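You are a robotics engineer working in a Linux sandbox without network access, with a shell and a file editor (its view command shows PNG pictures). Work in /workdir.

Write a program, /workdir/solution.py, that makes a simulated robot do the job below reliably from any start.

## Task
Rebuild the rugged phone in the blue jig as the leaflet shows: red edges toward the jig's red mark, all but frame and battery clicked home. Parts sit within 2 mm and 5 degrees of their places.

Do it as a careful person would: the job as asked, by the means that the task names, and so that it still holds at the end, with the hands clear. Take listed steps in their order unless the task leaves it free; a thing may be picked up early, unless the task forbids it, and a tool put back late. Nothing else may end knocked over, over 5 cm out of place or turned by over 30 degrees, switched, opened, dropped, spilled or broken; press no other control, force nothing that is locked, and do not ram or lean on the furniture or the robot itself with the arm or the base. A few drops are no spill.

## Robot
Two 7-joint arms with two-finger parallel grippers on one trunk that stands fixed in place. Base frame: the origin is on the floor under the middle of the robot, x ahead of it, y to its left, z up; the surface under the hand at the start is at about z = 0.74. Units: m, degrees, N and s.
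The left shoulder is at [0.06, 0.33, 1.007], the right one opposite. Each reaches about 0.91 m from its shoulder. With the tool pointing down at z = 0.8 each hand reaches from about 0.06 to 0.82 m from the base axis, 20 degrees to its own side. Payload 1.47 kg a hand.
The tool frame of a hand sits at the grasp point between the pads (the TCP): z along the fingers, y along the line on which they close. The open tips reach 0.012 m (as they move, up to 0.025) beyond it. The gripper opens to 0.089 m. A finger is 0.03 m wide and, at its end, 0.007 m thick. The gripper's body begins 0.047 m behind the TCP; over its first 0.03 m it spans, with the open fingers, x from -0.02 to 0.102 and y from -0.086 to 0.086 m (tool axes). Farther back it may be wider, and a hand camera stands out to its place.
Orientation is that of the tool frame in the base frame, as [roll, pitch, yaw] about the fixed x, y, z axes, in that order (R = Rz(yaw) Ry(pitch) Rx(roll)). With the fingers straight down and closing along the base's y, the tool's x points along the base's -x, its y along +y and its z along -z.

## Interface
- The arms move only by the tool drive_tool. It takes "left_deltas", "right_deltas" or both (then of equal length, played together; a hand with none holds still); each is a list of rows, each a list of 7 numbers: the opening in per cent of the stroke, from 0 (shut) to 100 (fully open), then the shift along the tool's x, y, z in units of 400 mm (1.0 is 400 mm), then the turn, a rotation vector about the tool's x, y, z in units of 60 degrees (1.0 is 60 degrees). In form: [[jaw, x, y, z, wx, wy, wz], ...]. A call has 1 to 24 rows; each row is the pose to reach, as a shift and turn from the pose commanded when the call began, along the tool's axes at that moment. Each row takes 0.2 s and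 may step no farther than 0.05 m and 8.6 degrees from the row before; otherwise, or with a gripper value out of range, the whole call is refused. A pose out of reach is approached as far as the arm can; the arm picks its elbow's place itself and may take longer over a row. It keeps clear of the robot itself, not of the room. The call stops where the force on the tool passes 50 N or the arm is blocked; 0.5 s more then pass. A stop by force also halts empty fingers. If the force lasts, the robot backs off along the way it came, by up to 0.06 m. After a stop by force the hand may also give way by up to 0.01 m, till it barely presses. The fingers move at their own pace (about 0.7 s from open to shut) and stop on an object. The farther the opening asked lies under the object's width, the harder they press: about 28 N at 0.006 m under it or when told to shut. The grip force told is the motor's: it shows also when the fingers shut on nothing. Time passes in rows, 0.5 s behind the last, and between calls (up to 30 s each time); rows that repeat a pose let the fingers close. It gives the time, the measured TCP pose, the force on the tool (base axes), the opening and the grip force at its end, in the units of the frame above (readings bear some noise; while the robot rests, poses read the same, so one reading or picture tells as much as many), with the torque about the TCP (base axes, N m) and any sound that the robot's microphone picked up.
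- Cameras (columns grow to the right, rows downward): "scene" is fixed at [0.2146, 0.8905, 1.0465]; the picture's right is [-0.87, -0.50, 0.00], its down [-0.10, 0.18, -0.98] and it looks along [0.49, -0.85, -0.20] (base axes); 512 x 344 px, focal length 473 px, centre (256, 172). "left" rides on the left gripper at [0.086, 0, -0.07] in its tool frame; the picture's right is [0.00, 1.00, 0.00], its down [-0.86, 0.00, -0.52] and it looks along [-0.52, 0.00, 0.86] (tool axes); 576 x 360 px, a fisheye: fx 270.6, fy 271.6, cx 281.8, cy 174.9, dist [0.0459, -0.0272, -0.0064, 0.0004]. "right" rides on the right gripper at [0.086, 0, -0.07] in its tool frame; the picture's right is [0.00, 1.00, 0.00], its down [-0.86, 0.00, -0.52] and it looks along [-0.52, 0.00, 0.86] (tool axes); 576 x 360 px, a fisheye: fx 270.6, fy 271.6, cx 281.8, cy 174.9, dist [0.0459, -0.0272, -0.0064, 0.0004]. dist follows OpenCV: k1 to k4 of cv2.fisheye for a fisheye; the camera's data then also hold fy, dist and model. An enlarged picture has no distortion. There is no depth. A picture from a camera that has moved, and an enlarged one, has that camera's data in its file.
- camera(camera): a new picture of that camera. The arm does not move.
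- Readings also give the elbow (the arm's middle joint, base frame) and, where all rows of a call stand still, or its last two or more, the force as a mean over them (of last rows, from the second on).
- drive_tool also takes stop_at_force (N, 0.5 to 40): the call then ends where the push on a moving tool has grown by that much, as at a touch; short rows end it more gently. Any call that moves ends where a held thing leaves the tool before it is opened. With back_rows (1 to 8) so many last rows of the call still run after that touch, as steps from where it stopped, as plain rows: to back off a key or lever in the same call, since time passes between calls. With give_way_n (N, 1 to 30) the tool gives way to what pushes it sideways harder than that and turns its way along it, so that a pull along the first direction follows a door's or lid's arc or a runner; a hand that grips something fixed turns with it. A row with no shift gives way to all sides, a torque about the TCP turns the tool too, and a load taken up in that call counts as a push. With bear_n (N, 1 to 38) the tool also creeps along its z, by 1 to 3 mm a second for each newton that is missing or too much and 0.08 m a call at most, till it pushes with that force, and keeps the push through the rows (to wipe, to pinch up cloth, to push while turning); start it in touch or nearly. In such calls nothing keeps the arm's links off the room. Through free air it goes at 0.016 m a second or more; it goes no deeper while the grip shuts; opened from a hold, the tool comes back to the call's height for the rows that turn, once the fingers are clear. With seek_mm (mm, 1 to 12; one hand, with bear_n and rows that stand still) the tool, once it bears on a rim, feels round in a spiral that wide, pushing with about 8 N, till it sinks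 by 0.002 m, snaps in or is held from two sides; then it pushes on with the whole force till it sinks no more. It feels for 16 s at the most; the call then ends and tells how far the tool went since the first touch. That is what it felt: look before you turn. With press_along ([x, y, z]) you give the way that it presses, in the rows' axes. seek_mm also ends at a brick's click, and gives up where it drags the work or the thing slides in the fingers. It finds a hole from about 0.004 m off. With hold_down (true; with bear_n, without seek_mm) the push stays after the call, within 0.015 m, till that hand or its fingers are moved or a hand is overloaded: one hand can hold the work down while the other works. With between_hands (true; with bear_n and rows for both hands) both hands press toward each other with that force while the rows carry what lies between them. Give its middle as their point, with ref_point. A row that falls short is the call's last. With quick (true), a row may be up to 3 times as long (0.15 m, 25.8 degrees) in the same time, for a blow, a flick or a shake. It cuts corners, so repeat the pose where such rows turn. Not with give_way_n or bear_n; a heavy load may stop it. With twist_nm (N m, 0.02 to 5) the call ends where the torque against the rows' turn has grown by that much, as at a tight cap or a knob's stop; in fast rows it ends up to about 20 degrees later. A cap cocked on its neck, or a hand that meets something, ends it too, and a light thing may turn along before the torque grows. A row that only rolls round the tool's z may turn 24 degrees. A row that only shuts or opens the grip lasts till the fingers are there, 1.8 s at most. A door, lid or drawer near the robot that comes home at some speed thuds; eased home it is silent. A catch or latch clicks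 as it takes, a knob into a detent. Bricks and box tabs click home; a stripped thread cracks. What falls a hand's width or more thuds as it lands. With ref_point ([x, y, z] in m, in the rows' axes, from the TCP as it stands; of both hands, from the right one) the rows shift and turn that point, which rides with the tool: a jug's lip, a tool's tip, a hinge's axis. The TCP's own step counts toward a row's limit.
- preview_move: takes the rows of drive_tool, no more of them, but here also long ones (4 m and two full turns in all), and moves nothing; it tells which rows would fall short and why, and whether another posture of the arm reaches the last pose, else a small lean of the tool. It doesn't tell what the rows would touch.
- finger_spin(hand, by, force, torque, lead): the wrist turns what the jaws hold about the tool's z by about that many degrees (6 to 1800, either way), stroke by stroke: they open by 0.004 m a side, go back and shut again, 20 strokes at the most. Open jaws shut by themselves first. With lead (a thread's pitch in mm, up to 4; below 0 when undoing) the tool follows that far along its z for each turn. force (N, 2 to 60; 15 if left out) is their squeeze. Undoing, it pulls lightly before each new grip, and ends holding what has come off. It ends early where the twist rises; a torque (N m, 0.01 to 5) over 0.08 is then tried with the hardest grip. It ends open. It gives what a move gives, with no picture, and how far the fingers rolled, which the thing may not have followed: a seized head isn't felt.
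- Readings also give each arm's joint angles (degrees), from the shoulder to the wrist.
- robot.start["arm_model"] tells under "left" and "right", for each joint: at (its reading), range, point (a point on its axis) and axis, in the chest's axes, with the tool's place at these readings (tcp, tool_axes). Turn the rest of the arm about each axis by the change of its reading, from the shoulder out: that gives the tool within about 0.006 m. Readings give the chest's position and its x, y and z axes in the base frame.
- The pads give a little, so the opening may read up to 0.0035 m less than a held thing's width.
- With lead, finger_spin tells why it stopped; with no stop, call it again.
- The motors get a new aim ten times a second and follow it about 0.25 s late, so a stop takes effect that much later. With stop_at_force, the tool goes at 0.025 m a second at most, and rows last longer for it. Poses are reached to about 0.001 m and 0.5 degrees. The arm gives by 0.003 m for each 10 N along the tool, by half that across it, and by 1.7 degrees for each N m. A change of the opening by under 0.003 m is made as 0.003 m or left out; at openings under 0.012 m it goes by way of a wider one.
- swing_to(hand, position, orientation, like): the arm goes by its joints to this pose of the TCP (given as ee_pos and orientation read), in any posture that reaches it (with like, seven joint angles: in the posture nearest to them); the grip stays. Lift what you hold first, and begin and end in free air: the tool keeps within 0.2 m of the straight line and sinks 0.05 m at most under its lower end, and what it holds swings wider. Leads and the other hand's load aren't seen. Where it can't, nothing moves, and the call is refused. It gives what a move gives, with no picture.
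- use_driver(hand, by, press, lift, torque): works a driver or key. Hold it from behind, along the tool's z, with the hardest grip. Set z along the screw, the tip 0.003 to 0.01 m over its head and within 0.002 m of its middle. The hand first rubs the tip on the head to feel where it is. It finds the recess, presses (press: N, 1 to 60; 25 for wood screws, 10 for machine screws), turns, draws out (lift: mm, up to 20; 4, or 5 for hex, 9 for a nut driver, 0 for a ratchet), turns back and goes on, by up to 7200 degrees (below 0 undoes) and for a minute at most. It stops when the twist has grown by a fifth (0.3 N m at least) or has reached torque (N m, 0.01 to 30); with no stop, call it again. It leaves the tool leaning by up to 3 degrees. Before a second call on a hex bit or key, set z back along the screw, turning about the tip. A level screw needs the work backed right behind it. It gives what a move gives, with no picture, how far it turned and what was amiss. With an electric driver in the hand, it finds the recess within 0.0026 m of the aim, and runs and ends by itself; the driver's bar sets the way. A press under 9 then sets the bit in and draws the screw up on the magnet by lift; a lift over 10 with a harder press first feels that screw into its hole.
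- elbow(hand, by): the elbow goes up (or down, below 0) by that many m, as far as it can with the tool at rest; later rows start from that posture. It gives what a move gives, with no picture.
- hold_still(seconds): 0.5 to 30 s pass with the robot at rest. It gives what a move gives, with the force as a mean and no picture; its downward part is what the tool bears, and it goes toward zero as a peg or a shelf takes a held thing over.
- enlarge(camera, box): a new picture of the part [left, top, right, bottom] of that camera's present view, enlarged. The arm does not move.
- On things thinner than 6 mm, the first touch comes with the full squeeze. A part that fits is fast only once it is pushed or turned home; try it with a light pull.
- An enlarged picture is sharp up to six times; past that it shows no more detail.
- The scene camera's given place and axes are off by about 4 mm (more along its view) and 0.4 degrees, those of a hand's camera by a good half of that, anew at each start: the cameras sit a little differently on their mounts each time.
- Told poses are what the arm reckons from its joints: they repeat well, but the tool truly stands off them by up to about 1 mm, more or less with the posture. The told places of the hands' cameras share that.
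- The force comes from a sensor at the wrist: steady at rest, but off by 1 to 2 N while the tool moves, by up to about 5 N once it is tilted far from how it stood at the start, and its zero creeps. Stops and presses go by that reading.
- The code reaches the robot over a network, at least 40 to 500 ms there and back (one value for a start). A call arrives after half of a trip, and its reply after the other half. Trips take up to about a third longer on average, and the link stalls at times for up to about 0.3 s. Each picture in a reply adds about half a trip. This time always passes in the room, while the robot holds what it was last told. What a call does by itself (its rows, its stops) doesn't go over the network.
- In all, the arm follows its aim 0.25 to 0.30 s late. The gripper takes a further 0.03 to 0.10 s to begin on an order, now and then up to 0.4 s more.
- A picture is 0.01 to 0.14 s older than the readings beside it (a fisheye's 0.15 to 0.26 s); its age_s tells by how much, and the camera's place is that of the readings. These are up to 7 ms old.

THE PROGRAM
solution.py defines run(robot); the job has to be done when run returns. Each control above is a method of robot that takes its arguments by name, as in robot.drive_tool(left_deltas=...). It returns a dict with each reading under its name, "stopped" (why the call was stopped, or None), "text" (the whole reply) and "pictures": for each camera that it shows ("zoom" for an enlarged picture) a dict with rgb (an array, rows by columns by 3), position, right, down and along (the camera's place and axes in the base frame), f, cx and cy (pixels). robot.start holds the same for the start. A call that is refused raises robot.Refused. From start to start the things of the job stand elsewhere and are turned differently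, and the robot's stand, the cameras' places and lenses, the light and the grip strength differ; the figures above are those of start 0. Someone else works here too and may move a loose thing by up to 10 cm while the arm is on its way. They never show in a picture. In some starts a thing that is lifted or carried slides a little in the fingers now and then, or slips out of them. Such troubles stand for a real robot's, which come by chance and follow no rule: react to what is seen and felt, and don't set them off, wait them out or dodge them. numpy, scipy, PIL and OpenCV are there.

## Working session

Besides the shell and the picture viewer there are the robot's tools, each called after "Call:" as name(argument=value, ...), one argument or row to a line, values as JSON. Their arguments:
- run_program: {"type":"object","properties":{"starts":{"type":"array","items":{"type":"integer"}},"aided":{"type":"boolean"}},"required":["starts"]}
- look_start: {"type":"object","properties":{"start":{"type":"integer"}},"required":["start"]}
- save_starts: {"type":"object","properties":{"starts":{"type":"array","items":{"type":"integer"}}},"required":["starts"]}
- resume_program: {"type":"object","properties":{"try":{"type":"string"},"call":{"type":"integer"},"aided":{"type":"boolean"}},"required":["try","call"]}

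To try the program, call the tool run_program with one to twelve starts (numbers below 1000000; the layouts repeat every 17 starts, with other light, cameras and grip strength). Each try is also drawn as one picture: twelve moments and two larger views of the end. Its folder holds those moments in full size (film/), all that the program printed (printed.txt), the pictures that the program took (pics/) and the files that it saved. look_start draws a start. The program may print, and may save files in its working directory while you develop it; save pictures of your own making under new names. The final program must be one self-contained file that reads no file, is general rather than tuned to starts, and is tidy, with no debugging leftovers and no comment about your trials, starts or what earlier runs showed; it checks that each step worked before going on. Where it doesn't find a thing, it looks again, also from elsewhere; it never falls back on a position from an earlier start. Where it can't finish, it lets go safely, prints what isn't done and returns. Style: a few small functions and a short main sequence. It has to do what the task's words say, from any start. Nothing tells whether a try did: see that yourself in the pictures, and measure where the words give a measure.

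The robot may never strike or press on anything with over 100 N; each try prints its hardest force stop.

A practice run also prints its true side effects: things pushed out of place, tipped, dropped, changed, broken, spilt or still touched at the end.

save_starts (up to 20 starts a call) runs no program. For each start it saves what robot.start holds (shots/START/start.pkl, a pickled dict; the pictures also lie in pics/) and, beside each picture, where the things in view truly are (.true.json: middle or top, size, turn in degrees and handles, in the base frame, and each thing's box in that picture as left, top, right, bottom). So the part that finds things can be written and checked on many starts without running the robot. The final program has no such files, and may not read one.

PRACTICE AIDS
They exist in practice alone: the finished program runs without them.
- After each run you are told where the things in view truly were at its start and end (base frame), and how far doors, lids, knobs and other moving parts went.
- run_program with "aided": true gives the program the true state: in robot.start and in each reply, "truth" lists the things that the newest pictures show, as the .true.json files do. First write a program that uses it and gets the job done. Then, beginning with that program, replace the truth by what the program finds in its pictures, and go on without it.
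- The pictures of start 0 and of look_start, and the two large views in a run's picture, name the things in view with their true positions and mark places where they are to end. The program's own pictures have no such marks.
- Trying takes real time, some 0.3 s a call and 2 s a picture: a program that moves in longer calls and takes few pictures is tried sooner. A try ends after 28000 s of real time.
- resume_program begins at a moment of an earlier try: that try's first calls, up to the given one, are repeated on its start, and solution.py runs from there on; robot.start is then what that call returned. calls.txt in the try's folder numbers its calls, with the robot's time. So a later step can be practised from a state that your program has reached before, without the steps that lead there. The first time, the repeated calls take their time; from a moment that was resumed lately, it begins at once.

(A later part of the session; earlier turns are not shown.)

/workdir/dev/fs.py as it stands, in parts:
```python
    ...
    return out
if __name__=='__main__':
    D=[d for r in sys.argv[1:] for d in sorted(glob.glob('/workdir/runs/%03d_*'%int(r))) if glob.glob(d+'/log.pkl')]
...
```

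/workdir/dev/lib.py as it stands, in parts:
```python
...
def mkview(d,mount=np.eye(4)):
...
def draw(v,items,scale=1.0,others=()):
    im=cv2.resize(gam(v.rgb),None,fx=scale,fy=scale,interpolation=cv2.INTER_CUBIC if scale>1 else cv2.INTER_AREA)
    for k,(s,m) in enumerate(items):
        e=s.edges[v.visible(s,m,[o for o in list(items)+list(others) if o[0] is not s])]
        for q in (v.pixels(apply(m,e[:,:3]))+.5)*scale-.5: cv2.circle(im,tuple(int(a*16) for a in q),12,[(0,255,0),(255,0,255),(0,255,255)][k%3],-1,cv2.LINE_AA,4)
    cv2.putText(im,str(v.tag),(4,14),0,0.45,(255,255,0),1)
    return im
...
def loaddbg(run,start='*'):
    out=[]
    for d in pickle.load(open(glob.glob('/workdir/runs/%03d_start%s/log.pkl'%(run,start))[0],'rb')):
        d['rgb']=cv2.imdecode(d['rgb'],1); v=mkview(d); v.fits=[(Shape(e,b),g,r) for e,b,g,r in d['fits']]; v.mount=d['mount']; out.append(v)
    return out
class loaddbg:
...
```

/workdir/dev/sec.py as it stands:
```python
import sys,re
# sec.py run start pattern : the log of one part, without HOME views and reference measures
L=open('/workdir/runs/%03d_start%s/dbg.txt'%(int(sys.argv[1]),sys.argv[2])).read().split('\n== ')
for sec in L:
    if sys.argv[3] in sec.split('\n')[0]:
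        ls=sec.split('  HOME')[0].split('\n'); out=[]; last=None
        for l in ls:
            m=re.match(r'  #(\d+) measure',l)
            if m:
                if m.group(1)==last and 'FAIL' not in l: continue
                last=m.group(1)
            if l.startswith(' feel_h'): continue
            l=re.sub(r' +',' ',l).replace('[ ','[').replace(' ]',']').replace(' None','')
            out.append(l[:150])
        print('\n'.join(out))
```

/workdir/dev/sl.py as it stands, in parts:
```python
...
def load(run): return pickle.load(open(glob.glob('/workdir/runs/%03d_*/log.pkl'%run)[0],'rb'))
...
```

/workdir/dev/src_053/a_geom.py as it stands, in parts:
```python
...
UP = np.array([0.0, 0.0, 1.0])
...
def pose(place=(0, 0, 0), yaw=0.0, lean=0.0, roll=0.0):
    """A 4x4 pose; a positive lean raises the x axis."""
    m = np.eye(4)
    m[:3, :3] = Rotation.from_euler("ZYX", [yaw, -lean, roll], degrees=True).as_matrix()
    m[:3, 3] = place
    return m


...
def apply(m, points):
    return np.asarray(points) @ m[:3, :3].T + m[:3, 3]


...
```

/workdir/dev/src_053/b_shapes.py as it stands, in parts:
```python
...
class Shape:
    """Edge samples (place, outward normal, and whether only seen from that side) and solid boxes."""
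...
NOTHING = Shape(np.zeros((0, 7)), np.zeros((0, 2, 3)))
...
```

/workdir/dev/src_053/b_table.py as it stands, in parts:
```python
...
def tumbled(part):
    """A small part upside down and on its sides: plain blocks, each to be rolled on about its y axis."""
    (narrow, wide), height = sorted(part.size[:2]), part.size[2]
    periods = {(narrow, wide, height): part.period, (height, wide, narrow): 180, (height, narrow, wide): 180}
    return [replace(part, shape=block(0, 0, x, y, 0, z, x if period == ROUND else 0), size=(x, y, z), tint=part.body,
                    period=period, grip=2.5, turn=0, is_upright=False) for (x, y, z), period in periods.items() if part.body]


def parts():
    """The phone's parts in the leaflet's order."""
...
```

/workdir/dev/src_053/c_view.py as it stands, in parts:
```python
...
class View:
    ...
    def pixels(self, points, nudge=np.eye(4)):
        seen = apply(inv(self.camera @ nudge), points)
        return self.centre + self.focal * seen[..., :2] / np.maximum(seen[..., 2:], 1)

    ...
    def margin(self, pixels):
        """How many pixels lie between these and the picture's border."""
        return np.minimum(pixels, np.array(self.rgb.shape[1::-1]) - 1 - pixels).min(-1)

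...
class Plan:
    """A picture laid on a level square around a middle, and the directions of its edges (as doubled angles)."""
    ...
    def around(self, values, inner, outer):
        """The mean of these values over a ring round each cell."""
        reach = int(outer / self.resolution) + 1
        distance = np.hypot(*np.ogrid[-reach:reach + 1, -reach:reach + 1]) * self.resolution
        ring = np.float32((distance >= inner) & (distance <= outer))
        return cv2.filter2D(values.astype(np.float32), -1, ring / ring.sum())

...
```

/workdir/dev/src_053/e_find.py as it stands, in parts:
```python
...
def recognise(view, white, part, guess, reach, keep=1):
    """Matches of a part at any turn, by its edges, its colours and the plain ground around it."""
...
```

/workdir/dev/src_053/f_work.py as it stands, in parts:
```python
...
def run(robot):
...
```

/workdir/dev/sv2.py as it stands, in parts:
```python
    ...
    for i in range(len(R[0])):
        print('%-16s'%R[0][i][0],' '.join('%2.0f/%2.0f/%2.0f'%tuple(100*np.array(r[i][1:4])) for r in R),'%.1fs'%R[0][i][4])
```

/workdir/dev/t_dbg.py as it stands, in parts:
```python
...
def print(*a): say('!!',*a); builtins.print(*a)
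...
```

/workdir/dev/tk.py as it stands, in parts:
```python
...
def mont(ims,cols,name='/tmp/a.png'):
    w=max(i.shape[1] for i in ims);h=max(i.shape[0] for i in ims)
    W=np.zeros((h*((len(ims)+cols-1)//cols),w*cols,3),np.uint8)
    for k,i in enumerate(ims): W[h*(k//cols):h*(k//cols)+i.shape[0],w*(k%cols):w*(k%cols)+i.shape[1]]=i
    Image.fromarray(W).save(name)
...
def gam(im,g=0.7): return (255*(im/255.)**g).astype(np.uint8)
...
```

View /tmp/a.png

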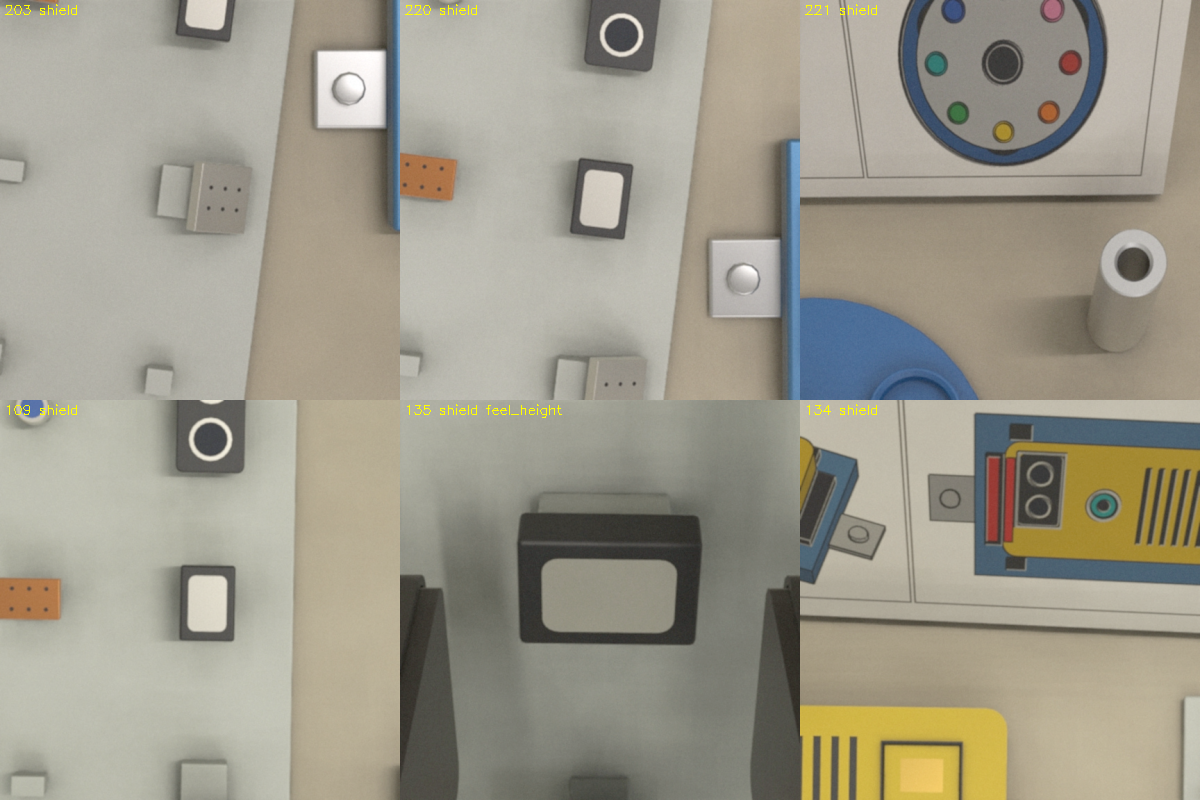

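```bash
cd /workdir/dev; python3 sec.py 53 7 'earpiece' | sed -n 8,40p; python3 sec.py 53 2 'main camera' | grep -v '^ rec #' | head -50
```

```text
 #56 measure [557.27 409.76 751.1 89.17 -0. -0.01] d [-0.98 0.1 0. -2.17] 0.77 0.85
 held [0.48 0. -26.4 90. -0. 0.] w13.2
 place earpiece t620 J [-134. -39. 121. 118. 46. 50. -41.]
 DROP [155.74 -18.06 -7.99 -0.58 0. -0.]
!! earpiece: DROP
 parked [-48. -30. 29. 131. 15. 76. -26.]
 TRUE tilt 0 [0.539, 0.367, 0.747]
 rec #57 0.83 [538. 368. 744. 109.]
 rec #57 F8x13 0.47 [538. 368. 744. 19.]
 rec #57 F5x13 0.39 [539. 368. 744. 21.]
 rec #57 F5x8 0.22 [540. 368. 744. 22.]
 LOCATED upright [538. 368. 744. 109.]
 loosen earpiece t634 J [-42. -22. 37. 142. 32. 28. -28.]
 rec #58 0.75 [538. 368. 744. 108.]
 rec #59 0.75 [538. 367. 744. 108.]
 stereo #59 904 39 46 39 46 | 14 13 32 38 | 24 26 13 11
 stage earpiece t639 J [-46. -9. 34. 133. 24. 26. -30.] Grip(turn=90, lean=20)
 pick earpiece t642 J [-22. -55. 44. 157. 41. 42. -8.] Grip(turn=90, lean=20)
 t659 [535. 366.6 777.6 -161.4 20.1 -0.2] F [-0.1 -0.2 0.2] w0.0 touch
 z 743.92
 #61 measure [538.71 367.8 743.93 110.11 -0. -0.01] d [0.1 -0.62 0. 1.61] 0.84 1.00
 t666 [535.4 366.5 772.5 -159.9 20.1 -0.2] F [-0.6 -0.9 1.7] w20.0 touch
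 held [-13.28 0. -25.67 -90. -0. -20.] w13.2
 t682 [373.2 176.3 768.5 -161.7 20.2 -0.3] F [-0.1 -0.2 0.4] w13.2 touch
 parked [-48. -30. 29. 131. 14. 77. -26.]
 TRUE tilt 0 [0.379, 0.178, 0.743]
 rec #62 0.83 [378. 179. 740. 108.]
 rec #62 F8x13 0.50 [378. 179. 740. -163.]
 rec #62 F5x13 0.41 [379. 179. 740. -166.]
 rec #62 F5x8 0.25 [380. 179. 740. 19.]
 LOCATED upright [378. 179. 740. 108.]
 loosen earpiece t698 J [-20. -70. 49. 158. 48. 54. -5.]
 rec #63 0.78 [378. 179. 744. 107.]
install main camera t1513 J [-107. -54. 104. 116. 60. 64. 58.]
 rec all 0.65 [492. 412. 751. 82.]
 LOCATED upright [492. 413. 751. 83.]
 pick main camera t1523 J [-56. -36. 40. 148. 52. 40. -51.] Grip(turn=-90, lean=0.0)
 t1536 [492.9 412.9 781.5 -7.7 0.2 0.1] F [0. 1. 1.1] w0.0 touch
 z 751.40
 #171 measure [492.81 412.77 751.35 83.89 0. -0.04] d [0.01 -0.33 -0.05 1.38] 0.69 0.90
 held [-0.06 0. -26.45 90. -0. 0.] w13.9
 place main camera t1547 J [-66. 22. 54. 134. -30. 37. 5.]
 DROP [83.2 2.81 3.81 -3.28 0.01 0.]
!! main camera: DROP
 parked [-49. -31. 30. 131. 15. 77. -26.]
 TRUE tilt 13 [0.553, 0.317, 0.745]
 rec all 0.53 [552. 318. 751. 45.] | 0.50 [590. 265. 751. 88.] | 0.49 [844. 143. 751. 0.]
 LOCATED upright [553. 317. 756. 130.]
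 loosen main camera t1633 J [-83. -28. 98. 118. 31. 31. 0.]
 stereo #193 4600 32 47 32 47 | 5 21 41 14 | 9 14 5 12
 stage main camera t1638 J [-57. -10. 52. 132. 23. 25. -22.] Grip(turn=0, lean=20)
 pick main camera t1642 J [-33. -45. 51. 149. 43. 37. -11.] Grip(turn=0, lean=20)
 t1660 [551.1 320.2 776.2 130. 20.3 0.1] F [0.8 -0.1 0.2] w0.0 touch
 z 742.32
 #195 measure [552.32 318.08 742.31 133.17 -0. -0.] d [1.03 0.26 -0.01 3.41] 0.51 0.64
 t1667 [549.9 320.1 771. 133.5 20.2 0.] F [1.2 -0.6 1.5] w20.8 touch
 held [-12.78 0. -25.87 0. -20. 0.] w13.9
 t1682 [438.5 198. 771. 130.2 20.1 -0.] F [1. -0.1 0.3] w13.9 touch
 parked [-49. -30. 30. 131. 15. 77. -26.]
 TRUE tilt 0 [0.441, 0.195, 0.743]
 LOCATED upright [440. 195. 740. 131.]
 loosen main camera t1697 J [-29. -53. 50. 153. 45. 42. -10.]
 stereo #198 82 1 1 1 1 | 0 1 0 0 | 0 0 0 0
 pick main camera t1702 J [-38. -41. 49. 149. 44. 35. -19.] Grip(turn=-90, lean=0.0)
 t1717 [440.2 195.4 770.5 40.3 0.1 -0.] F [-0.4 0.5 0.8] w0.0 touch
 z 740.40
 #199 measure [440.96 195.11 740.37 129.99 -0. -0.01] d [-0.38 -0.84 -0.03 -0.61] 0.71 0.90
 held [0.06 0. -26.83 90. -0. 0.] w13.9
 place main camera t1728 J [-85. -33. 107. 139. 51. 43. 23.]
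 TRUE tilt 0 [0.589, 0.267, 0.775]
 #200 measure [588.35 267.63 771.89 89.96 0.4 0.02] d [0.34 0.66 0.02 -0.04] 0.73 0.89
 miss 0.80 [0.54 0.58 9.62 -0.13 0.36 -0.01]
 t1742 [589.8 266.5 789.9 0. -0. -0.3] F [-0.7 0.8 1.6] w13.9 touch
 TRUE tilt 0 [0.59, 0.266, 0.766]
 #201 measure [589.06 266.71 763.09 90.02 -0.28 0.31] d [0.01 0.14 0.01 0.06] 0.79 0.90
 miss 0.42 [-0.41 -0.08 0.86 -0.08 -0.31 0.28]
 press main camera t1746 J [-123. -40. 124. 111. 43. 53. -21.]
 #202 measure [589.44 266.91 763.41 89.98 0.06 0.04] d [-0.21 -0.45 -0.02 -0.12] 0.80 0.96
 miss 0.40 [-0.19 -0.34 1.22 0.06 0.04 0.01]
 t1756 [589. 267.2 793.5 89.8 -0. -0.3] F [-0.8 0.9 1.7] w0.0 touch
 t1757 [589.1 267.3 793.3 89.8 -0. -0.3] F [-1.8 0.7 4.9] w0.0
 t1759 [589.2 267.3 793.2 89.8 -0. -0.3] F [-3.1 0.5 7.2] w0.0
 t1760 [589.1 267.3 793.1 89.8 -0. -0.5] F [-3.2 1. 10.2] w0.0
```

```bash
cd /workdir/dev; python3 sec.py 53 6 'wide camera' | grep -v '^ rec #\|parked' | sed -n 8,90p
```

```text
 z 752.10
 heights {True: np.float64(751.8000000000001), False: np.float64(752.1000000526561)}
 #40 measure [487.05 377.4 751.38 89.63 -0.01 0.] d [-0.62 -0.24 -0.02 -1.28] 0.59 0.79
 held [0.15 0. -26.22 -180. -0. 0.] w10.0
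 place wide camera t401 J [-85. 57. 83. 132. -68. 64. -51.]
 DROP [63.74 4.1 9.3 -0.37 -0. 0.]
!! wide camera: DROP
 TRUE tilt 28 [0.525, 0.284, 0.762]
 rec all 0.50 [543. 430. 751. 0.] | 0.39 [600. 441. 751. 93.] | 0.37 [654. 435. 751. 104.] | 0.33 [646. 376. 751. 96.] | 0.28 [487. 429. 751. 96.]
 LOCATED TUMBLED (6, 10, 10) [559. 278. 761. -0.]
 loosen wide camera t494 J [-88. -7. 83. 126. 22. 25. -21.]
 stereo #64 2840 59 69 59 69 | 1 32 85 42 | 15 30 8 35
 stage wide camera t500 J [-72. -16. 71. 130. 34. 27. -25.] Grip(turn=0, lean=20)
 pick wide camera t503 J [-30. -61. 49. 156. 50. 48. -15.] Grip(turn=0, lean=20)
 t521 [563.2 277.7 784.9 -0.1 20.1 0.1] F [0.4 0.2 0.9] w0.0 touch
 z 747.02
 #66 measure [562.09 278.53 747.02 5.76 0. -0.] d [3.04 0.59 -0. 6.16] 0.46 0.66
 t528 [565.3 278.5 780.6 5.7 20.1 0.1] F [0.3 0.2 0.9] w16.6 touch
 t532 [565.2 277.8 780.7 5.5 20.1 -0.] F [0.1 -1.1 0.2] w10.4 touch
!! wide camera: it was not gripped
 t533 [565.2 277.8 780.7 5.6 20.1 -0.] F [0.8 -0.2 0.2] w10.4 touch
 rec all 0.48 [543. 431. 751. 0.] | 0.38 [562. 302. 751. 93.] | 0.34 [646. 375. 751. 96.] | 0.34 [487. 431. 751. 96.] | 0.34 [795. 495. 751. 0.]
 LOCATED TUMBLED (6, 10, 10) [559. 278. 747. 0.]
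 loosen wide camera t618 J [-84. 9. 67. 121. 4. 26. -22.]
 stereo #90 3178 78 92 78 92 | 1 43 110 64 | 23 45 8 44
 stage wide camera t625 J [-80. -24. 76. 129. 46. 32. -33.] Grip(turn=0, lean=20)
 pick wide camera t628 J [-34. -65. 52. 155. 55. 52. -18.] Grip(turn=0, lean=20)
 t645 [562.8 278.7 784.9 0.2 19.7 0.3] F [0.4 0.3 0.5] w0.0 touch
 z 747.02
 #92 measure [558.26 278.13 747.02 0.34 -0. 0.] d [-1.19 -0.07 -0.01 0.27] 0.47 0.64
 t652 [561.9 278.3 780.7 0.3 19.7 0.2] F [0.4 0.5 0.7] w16.6 touch
!! wide camera: the fingers met something
 TRUE tilt 29 [0.525, 0.285, 0.762]
 rec all 0.48 [543. 430. 751. 0.] | 0.46 [511. 242. 751. 88.] | 0.44 [538. 242. 751. 88.] | 0.42 [553. 220. 751. 0.] | 0.42 [553. 193. 751. 0.]
 LOCATED upright [561. 278. 747. -2.]
 loosen wide camera t731 J [-49. -30. 65. 137. 35. 30. -6.]
 stereo #116 3700 73 93 73 93 | 0 38 66 72 | 10 46 3 39
 stage wide camera t736 J [-62. -10. 61. 131. 21. 24. -16.] Grip(turn=180, lean=45)
 pick wide camera t739 J [-25. -57. 46. 157. 44. 43. -10.] Grip(turn=180, lean=45)
 t757 [567.2 278.2 785. 178.6 44.8 -0.4] F [0.1 -1.3 0.6] w0.0 touch
 z 751.14
 #118 measure [559.76 278.07 751.14 3.11 0. -0.] d [-1.14 -0.09 0. 4.99] 0.32 0.33
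 t764 [567.2 279. 780.4 -176.6 45.1 -0.2] F [0.3 -1.3 2.9] w16.6 touch
 t768 [567.2 277.7 780.3 -176.9 45. -0.] F [-0.8 -2.1 0.4] w10.4 touch
!! wide camera: it was not gripped
 t769 [567.2 277.7 780.3 -176.9 45. -0.] F [1.1 -2.8 0.3] w10.4 touch
 t776 [565.2 278.3 943. -176.7 44.7 -0.2] F [-0.1 -1.4 0.1] w15.2
 TRUE tilt 24 [0.525, 0.286, 0.762]
 rec all 0.50 [543. 429. 751. 0.] | 0.39 [599. 441. 751. 93.] | 0.35 [654. 435. 751. 93.] | 0.34 [641. 369. 751. 83.] | 0.27 [487. 430. 751. 71.]
 LOCATED upright [561. 278. 751. 1.]
 loosen wide camera t856 J [-51. -34. 34. 149. 47. 38. -50.]
 stereo #142 3645 63 92 63 92 | 0 43 68 68 | 7 47 1 44
 t876 [565.1 277.9 784.8 0.8 20.3 0.1] F [0.6 0.1 0.6] w0.0 touch
 z 750.92
 #143 measure [559.97 278.18 750.91 1.48 0. 0.] d [-1.11 0.12 -0.01 0.59] 0.33 0.37
 drag wide camera t880 J [-118. -26. 130. 133. 57. 16. -34.] Grip(turn=0, lean=20)
 t888 [563.4 278.3 784.7 1.3 19.9 -0.1] F [0.7 0.4 0.5] w0.0 touch
 z 750.82
 t889 [563.4 278.3 784.6 1.4 20. -0.2] F [-2.3 0.3 7.5] w0.0
 rec all 0.52 [543. 429. 751. 0.] | 0.35 [562. 302. 751. 93.] | 0.33 [487. 430. 751. 96.]
 LOCATED upright [558. 278. 751. -1.]
 loosen wide camera t962 J [-66. -40. 45. 148. 58. 46. -58.]
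 stereo #165 3333 59 81 59 81 | 0 35 59 59 | 8 41 1 34
 stage wide camera t968 J [-86. -35. 78. 127. 60. 41. -42.] Grip(turn=180, lean=45)
 pick wide camera t972 J [-38. -71. 53. 154. 60. 57. -22.] Grip(turn=180, lean=45)
 t989 [565. 278.2 784.9 178.9 45.1 0.1] F [0.3 -1.3 0.5] w0.0 touch
 z 751.04
 #167 measure [558.29 277.88 751.03 -0.31 -0. 0.] d [-0.13 -0.24 -0.01 0.42] 0.30 0.40
 t997 [565.2 277.7 783. 179.4 45. 0.2] F [0.2 -1.2 0.] w16.6 touch
 t1000 [565.2 277.4 783.2 179.5 44.9 0.2] F [-0.8 -1.9 0.1] w10.0 touch
!! wide camera: it was not gripped
 t1002 [565.2 277.4 783.1 179.5 45. 0.2] F [-0.2 -1.4 0.2] w10.0 touch
 t1008 [562.9 278.9 943.3 179.3 44.9 0.1] F [0.1 -1.3 -0.1] w14.8
 TRUE tilt 23 [0.525, 0.286, 0.762]
 rec all 0.45 [511. 242. 751. 0.] | 0.45 [539. 242. 751. 88.] | 0.44 [543. 428. 751. 0.] | 0.42 [553. 215. 751. 0.] | 0.39 [550. 390. 751. 93.]
 LOCATED upright [561. 278. 751. -3.]
 loosen wide camera t1088 J [-47. -22. 38. 142. 37. 29. -36.]
 stereo #191 3138 47 63 47 63 | 0 30 25 38 | 7 28 5 28
 t1109 [567.8 277.4 784.8 177.3 44.9 0.1] F [0.4 -1.2 0.5] w0.0 touch
 z 750.94
 #192 measure [559.74 277.95 750.94 3.11 0. 0.] d [-1.5 -0.33 -0. 5.63] 0.30 0.38
 drag wide camera t1112 J [-152. -80. 112. 45. 53. 125. 160.] Grip(turn=180, lean=45)
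 t1120 [566.2 278.1 784.9 -176.7 45. -0.] F [0.1 -1.1 0.6] w0.0 touch
```

```bash
cd /workdir/dev; cat > tv.py <<'E'
# list logged overhead views with a known true tilt
from lib import *
import glob,re
out=[]
for d in sorted(glob.glob('/workdir/runs/05[0-3]_start*')):
    try: L=pickle.load(open(d+'/log.pkl','rb'))
    except Exception as e: continue
    for i,e in enumerate(L):
        t=e.get('true')
        if t and e['hand'][2,3]>950:
            v=dict(e); v['rgb']=cv2.imdecode(e['rgb'],1); V=mkview(v); c=np.array(t['centre'])*1000
            px=V.pixels(c[None])[0]
            if V.margin(px[None])[0]>40:
                out.append(dict(run=d.split('/')[-1],idx=i,e=e,t=t,f=e['f']))
pickle.dump(out,open('/tmp/tv.pkl','wb'))
import collections
print(len(out))
C=collections.Counter((o['run'],o['t']['name'],round(o['t'].get('tilt',0)/10)*10) for o in out if 8<o['t'].get('tilt',0)%90<82)
for k,v in C.items(): print(k,v)
print(out[0]['t'])
E
python3 tv.py
```

```text
963
('053_start0', 'finger sensor', 50) 5
('053_start1', 'main camera', 40) 5
('053_start1', 'large shield', 170) 5
('053_start1', 'card hatch', 10) 3
('053_start13', 'lens cover', 20) 3
('053_start14', 'earpiece', 20) 3
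('053_start14', 'main camera', 120) 11
('053_start14', 'thick battery', 20) 36
('053_start14', 'thick battery', 10) 15
('053_start2', 'main camera', 10) 5
('053_start6', 'wide camera', 30) 16
('053_start6', 'wide camera', 20) 32
('053_start7', 'main camera', 20) 5
('053_start8', 'vibration motor', 160) 5
{'name': 'finger sensor', 'centre': [0.375, 0.061, 0.742], 'size': [0.013, 0.013, 0.005], 'yaw': -82.0, 'tilt': 0, 'foot_top_z': [0.74, 0.745]}
```

```bash
cd /workdir/dev; cat > tv2.py <<'E'
from lib import *
import sys
O=pickle.load(open('/tmp/tv.pkl','rb'))
P={p.name:p for p in parts()}
def leaning(part,tilt=25):
    out={}
    for turn in (0,90):
        x,y,z=part.size; x,y=(y,x) if turn else (x,y)
        h=x*np.sin(np.radians(tilt))/2
        m=pose((z*np.sin(np.radians(tilt))/2,0,h),0,tilt)@pose(yaw=turn); e=part.shape.edges
        out[x,y]=replace(part,shape=Shape(np.c_[apply(m,e[:,:3]),e[:,3:6]@m[:3,:3].T,e[:,6]],NOTHING.boxes),size=(x,y,2*h+z*.9),period=359.9,is_upright=False)
    return list(out.values())
def V(o):
    v=dict(o['e']); v['rgb']=cv2.imdecode(v['rgb'],1); return mkview(v)
import collections
whites={}
def white(run):
    if run not in whites:
        L=loaddbg(int(run[:3]),run.split('start')[1]); whites[run]=np.median([np.median(v.image,axis=(0,1)) for v in L[0:16]],axis=0)
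    return whites[run]
def ev(v,w,p,c,z):
    g=pose((c[0]+8,c[1]-6,z),90); s=[]
    for f in [p]+tumbled(p)+leaning(p,20)+leaning(p,35):
        r=recognise(v,w,f,g,30,keep=3)
        near=[a for a,m in r if np.linalg.norm(m[:2,3]-c[:2])<5]; far=[a for a,m in r if np.linalg.norm(m[:2,3]-c[:2])>8]
        s.append('%2.0f/%2.0f'%(100*max(near,default=0),100*max(far,default=0)))
    n=1+len(tumbled(p)); k=len(leaning(p))
    return s[0]+' | '+' '.join(s[1:n])+' | '+' '.join(s[n:n+k])+' | '+' '.join(s[n+k:])
if __name__=='__main__':
    seen=collections.Counter()
    for o in O:
        t=o['t']; p=P[t['name']]; k=(o['run'],t['name'],round(t['tilt']/10))
        if p.body and 8<t['tilt']%90<82 and o['f']>1000 and seen[k]<2:
            seen[k]+=1; c=np.array(t['centre'])*1000
            print(o['run'],o['idx'],t['name'],t['tilt'],ev(V(o),white(o['run']),p,c,t['foot_top_z'][0]*1000),flush=True)
    A=loaddbg(53,'2')
    for i in (203,224): print('2',i,ev(A[i],white('053_start2'),P['large shield'],np.array([542,348.]),751))
E
python3 tv2.py
```

```text
053_start0 238 finger sensor 48 49/ 0 | 67/ 0 20/ 4 | 54/ 0 | 60/-13
053_start0 255 finger sensor 48 50/ 0 | 69/ 0 21/ 5 | 57/ 0 | 62/-12
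053_start1 151 main camera 37 34/ 5 |  0/42  0/37 | 44/ 5 | 56/ 7
053_start1 168 main camera 37 37/ 1 |  0/41  0/35 | 43/ 0 | 55/ 3
053_start1 186 large shield 167 33/19 | 68/38  0/39  0/36 | 37/17 32/19 | 33/18 33/20
053_start1 204 large shield 167 34/14 | 71/34  0/36  0/36 | 37/18 28/17 | 34/17 29/18
053_start1 279 card hatch 9 73/28 | 66/19 46/15  0/24 | 67/13 73/ 9 | 45/15 69/ 4
053_start1 280 card hatch 9 68/29 | 57/19  0/34  0/43 | 69/12 68/15 |  0/16  0/15
053_start13 234 lens cover 19 55/35 | 42/22  0/33  0/38 | 55/27 50/15 | 43/12 36/ 3
053_start13 235 lens cover 19 47/24 | 39/29  0/19  0/18 | 54/27 44/11 | 49/11 36/ 6
053_start14 70 earpiece 23 62/21 | 40/13 35/-1 40/-5 | 71/23 47/28 | 64/16 31/20
053_start14 71 earpiece 23 62/23 | 21/ 5 20/-3 32/-8 | 66/28 53/19 | 59/29 55/11
053_start14 85 main camera 119 -6/16 | 53/18 54/21 | -3/16 | -7/15
053_start14 102 main camera 119 -8/15 | 50/21  0/22 | -4/15 | -8/13
053_start2 172 main camera 13 57/-10 |  0/37  0/33 | 60/-7 | 51/-4
053_start2 189 main camera 13 57/-13 | 25/40  0/41 | 57/-6 | 44/-3
053_start6 41 wide camera 28 12/17 | 16/49 18/54 | 11/19 | 13/24
053_start6 63 wide camera 28  5/14 | 20/35 22/48 | 14/16 | 15/17
053_start6 119 wide camera 24  8/15 | 12/37  0/50 | 10/20 | 10/24
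053_start6 141 wide camera 24 10/14 | 19/37 20/46 | 18/16 | 17/18
053_start7 71 main camera 20 49/24 |  0/30  0/36 | 56/29 | 35/31
053_start7 88 main camera 20 50/20 |  0/30  0/33 | 54/26 | 35/29
053_start8 196 vibration motor 161  9/-9 | 62/13  0/37 | 23/-6 | 21/-4
053_start8 214 vibration motor 161  9/-9 | 58/13  0/30 | 23/-7 | 22/-2
2 203 23/14 | 39/40  0/49  0/51 | 25/19 22/23 | 45/19 19/19
2 224 28/15 | 48/27  0/49  0/52 | 29/17 27/15 | 46/16 18/16
```

```bash
cd /workdir/dev; cat > v_.py <<'E'
from lib import *
A=loaddbg(53,'6'); B=loaddbg(53,'7')
ims=[draw(v,[],400/576) for v in (A[41],A[63],A[119])]
best=sorted(B[114:130],key=lambda v:-v.margin(v.pixels(np.array([[537,334,750.]])))[0])[0]
p=best.pixels(np.array([[537,334,750.]]))[0].astype(int); c=gam(best.rgb)[max(0,p[1]-100):p[1]+100,max(0,p[0]-100):p[0]+100]
ims.append(cv2.resize(c,(400,400),interpolation=cv2.INTER_CUBIC))
ims+= [draw(v,[],400/576) for v in (B[57],B[61])]
mont(ims,3)
E
python3 v_.py
```

```text
(no output)
```

View /tmp/a.png

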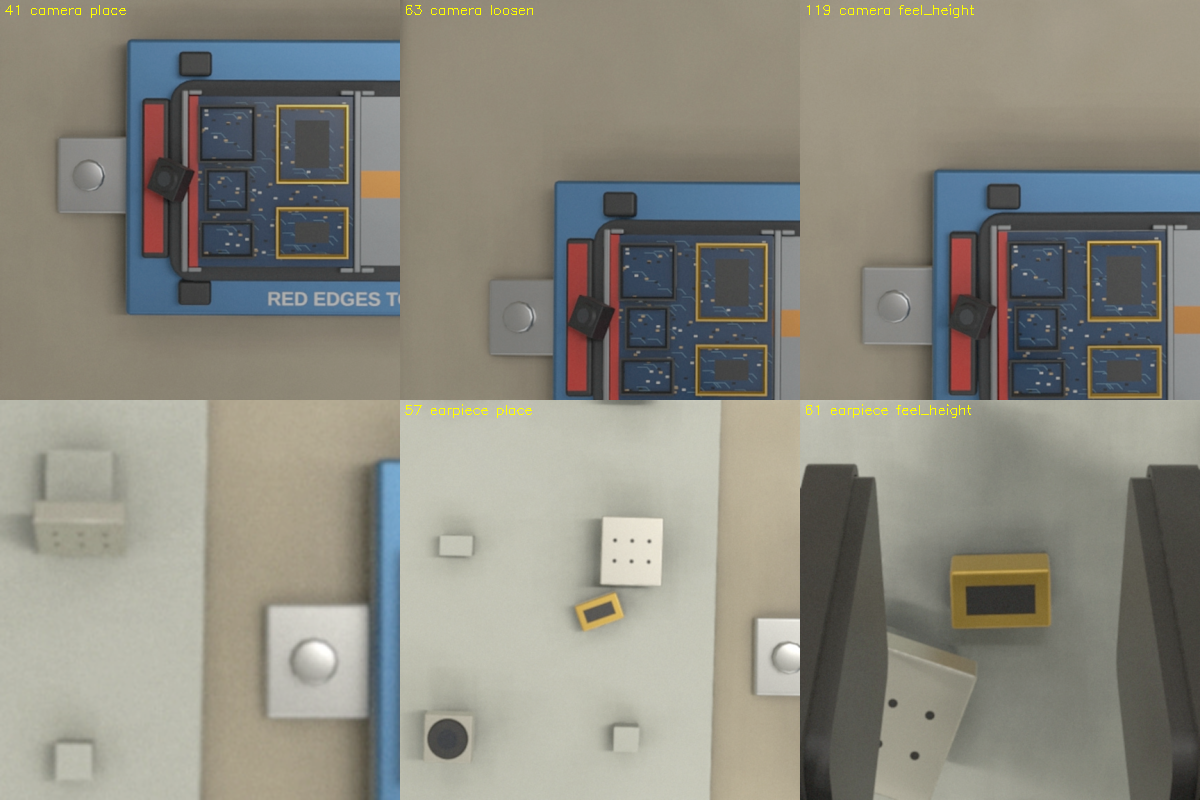

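```bash
cd /workdir/dev; sed -n 60,66p ../runs/053_start6/calls.txt | cut -c1-400; cat ed.py; cat mk.sh; cat smoke.py | head -40
```

```text
60 134.9 s drive_tool
61 137.3 s drive_tool
62 137.6 s enlarge
63 139.6 s drive_tool
64 141.8 s drive_tool
65 143.8 s drive_tool
66 145.2 s drive_tool
def sub(f,a,b):
    f='/workdir/dev/src/'+f; s=open(f).read(); assert s.count(a)==1,(f,a,s.count(a)); open(f,'w').write(s.replace(a,b))
def between(f,a,b,new):
    f='/workdir/dev/src/'+f; s=open(f).read(); i=s.index(a); j=s.index(b,i) if b else len(s); open(f,'w').write(s[:i]+new+s[j:])
#!/bin/bash
cd /workdir/dev; (for f in src/*.py; do cat $f; done; [ -n "$1" ] && for f in "$@"; do cat $f; done) > ../solution.py; python -m pyflakes ../solution.py 2>/dev/null | head; python -c "import ast;ast.parse(open('/workdir/solution.py').read())"
import os,pickle,numpy as np,cv2,sys
from scipy.spatial.transform import Rotation as Rot
os.chdir('/tmp/smoke'); G={}; exec(open('/workdir/solution.py').read(),G)
L=pickle.load(open('/workdir/runs/049_start43/log.pkl','rb'))
class Fake:
    class Refused(Exception): pass
    def __init__(s):
        s.start=pickle.load(open('/workdir/shots/0/start.pkl','rb')); s.r=dict(s.start); s.r.update(stopped=None,text=''); s.n=0; s.pool=list(range(0,24))
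    def camera(s,camera): return s.start
    def T(s,h):
        m=np.eye(4); m[:3,3]=s.r[h+'_ee_pos']; m[:3,:3]=Rot.from_euler('xyz',s.r[h+'_orientation'],degrees=True).as_matrix(); return m
    def drive_tool(s,**k):
        h='left' if 'left_deltas' in k else 'right'; rows=k[h+'_deltas']; r=np.array(rows[-1]); d=np.eye(4); d[:3,3]=r[1:4]*.4; d[:3,:3]=Rot.from_rotvec(r[4:]*60,degrees=True).as_matrix()
        stop=k.get('stop_at_force')==2.5
        if stop: d[:3,3]*=4/max(np.linalg.norm(d[:3,3])*1000,4)
        m=s.T(h)@d; s.r=dict(s.r); s.r[h+'_ee_pos']=m[:3,3].tolist(); s.r[h+'_orientation']=Rot.from_matrix(m[:3,:3]).as_euler('xyz',degrees=True).tolist()
        w=r[0]*.00089; hold=0.003<w<0.008; s.r[h+'_grip_width']=w+.007*hold; s.r[h+'_grasp_force']=20*hold; s.r['stopped']='x' if stop else None; return s.r
    def swing_to(s,hand,position,orientation,like): s.r=dict(s.r,left_ee_pos=position,left_orientation=orientation); return s.r
    def enlarge(s,camera,box):
        d=L[s.pool[s.n%len(s.pool)]]; s.n+=1; c=d['camera']
        return dict(pictures=dict(zoom=dict(rgb=cv2.imdecode(d['rgb'],1),f=d['f'],cx=d['centre'][0]+.5,cy=d['centre'][1]+.5,position=c[:3,3]/1000,right=c[:3,0],down=c[:3,1],along=c[:3,2])))
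R=Fake(); b=G['Bench'](R); pose=G['pose']
R.pool=list(range(17)); b.jig.at=b.locate(b.jig).at; b.heights={True:752,False:752}
p=G['parts']()[13]; p.at=pose((437,205,744),90); p.tried=[]; R.pool=[134]; b.free_spot=lambda: np.array([437,205,740.])
G['WHO']=lambda p:False
try: G['fetch'](b,p)
except G['Trouble'] as e: print('trouble',e)
```

```bash
cd /workdir/dev; cat > tv3.py <<'E'
from tv2 import *
R=collections.defaultdict(list); seen=collections.Counter()
for o in O:
    t=o['t']; p=P[t['name']]; tilt=round(t['tilt']/90)*90
    k=(o['run'],t['name'],tilt,tuple(np.round(np.array(t['centre'][:2])*100)))
    if not p.body or tilt==0 or abs(t['tilt']-tilt)>8 or o['f']<1000 or seen[k]>=1: continue
    seen[k]+=1; v=V(o); w=white(o['run']); c=np.array(t['centre'])*1000
    g=pose((c[0],c[1],t['foot_top_z'][0]*1000),90); best=(-1,)
    for f in tumbled(p):
        if (f.size[2]==p.size[2])==(tilt==180):
            s,m=recognise(v,w,f,g,4)[0]
            if s>best[0]: best=(s,m,f)
    s,m,f=best; pl=Plan(v,m[:3,3]+UP*f.size[2],20,0.33)
    col=pl.around(100*np.log((pl.image+1)/w),0,0.4*min(f.size[:2]))[20,20]@np.float32([[1/3,1,0],[1/3,-1,-1],[1/3,0,1]])
    R[t['name'],tilt].append('%2.0f(%.0f,%.0f,%.0f)'%(s*100,*col))
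for k in sorted(R): print(k,P[k[0]].body,' '.join(R[k]))
E
python3 tv3.py
```

```text
('card hatch', 90) (-32, -4, 10) 60(-21,-5,11)
('earpiece', 90) (-15, 10, -39) 74(-11,10,-39) 86(-7,9,-38) 77(-23,9,-38) 83(-7,9,-36) 86(-5,9,-37) 84(-6,9,-37) 81(-4,9,-37) 85(-5,9,-37)
('earpiece', 180) (-15, 10, -39) 64(-14,10,-38) 68(-8,9,-37) 76(-13,10,-38)
('finger sensor', 90) (-20, -45, 10) 70(-12,-48,7) 70(-15,-48,8) 68(-10,-48,8) 74(-7,-49,8) 53(-10,-41,8) 61(-21,-61,8) 72(-17,-52,8) 72(-12,-47,7) 74(-15,-49,6) 59(-12,-52,8) 68(-18,-61,8) 72(-16,-54,8) 69(-14,-49,7) 67(-17,-56,7) 72(-13,-51,7) 74(-14,-53,7) 73(-11,-47,8)
('finger sensor', 180) (-20, -45, 10) 89(-19,-53,7) 92(-16,-58,8) 92(-15,-58,8) 90(-15,-54,7) 85(-13,-44,7) 79(-12,-52,8) 91(-15,-56,7) 71(-11,-45,6) 92(-20,-56,6) 88(-13,-55,7) 89(-18,-59,7) 91(-18,-56,8)
('large shield', 90) (10, -2, 4) 81(15,-2,5)
('large shield', 180) (10, -2, 4) 83(16,-2,5)
('loudspeaker', 90) (-46, -3, 9) 79(-49,-4,9) 76(-44,-3,9) 74(-41,-3,9)
('loudspeaker', 180) (-46, -3, 9) 83(-48,-4,10)
('main camera', 90) (13, -3, 6) 78(16,-2,6)
('main camera', 180) (13, -3, 6) 72(14,-2,5) 80(16,-3,6) 75(13,-2,5) 81(19,-2,5) 79(19,-2,6) 82(12,-2,5) 78(19,-2,5)
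('small shield', 90) (-16, 23, -23) 86(-9,22,-22) 84(-17,23,-23) 86(-13,23,-22) 84(-13,23,-22)
('small shield', 180) (-16, 23, -23) 85(-13,23,-22) 75(-19,23,-22) 82(-14,23,-22) 81(-18,23,-23) 84(-9,22,-22) 79(-11,23,-22) 83(-11,23,-22)
('vibration motor', 90) (5, -4, 5) 48(11,-2,4) 44(25,-3,6) 49(14,-2,5) 54(18,-3,6)
('vibration motor', 180) (5, -4, 5) 60(18,-3,6) 54(22,-3,6)
('wide camera', 90) (-53, -3, 9) 62(-39,-4,9) 72(-36,-5,9) 64(-49,-4,10) 68(-45,-4,10) 62(-47,-4,9) 67(-41,-4,9) 78(-48,-4,9) 50(-45,-3,7) 60(-42,-3,7) 67(-44,-3,7) 71(-46,-4,9) 71(-46,-5,9) 71(-48,-3,9) 63(-53,-4,8) 67(-42,-4,9)
('wide camera', 180) (-53, -3, 9) 79(-44,-4,9) 77(-42,-3,9) 64(-43,-4,9) 75(-48,-3,8) 79(-40,-3,9)
```

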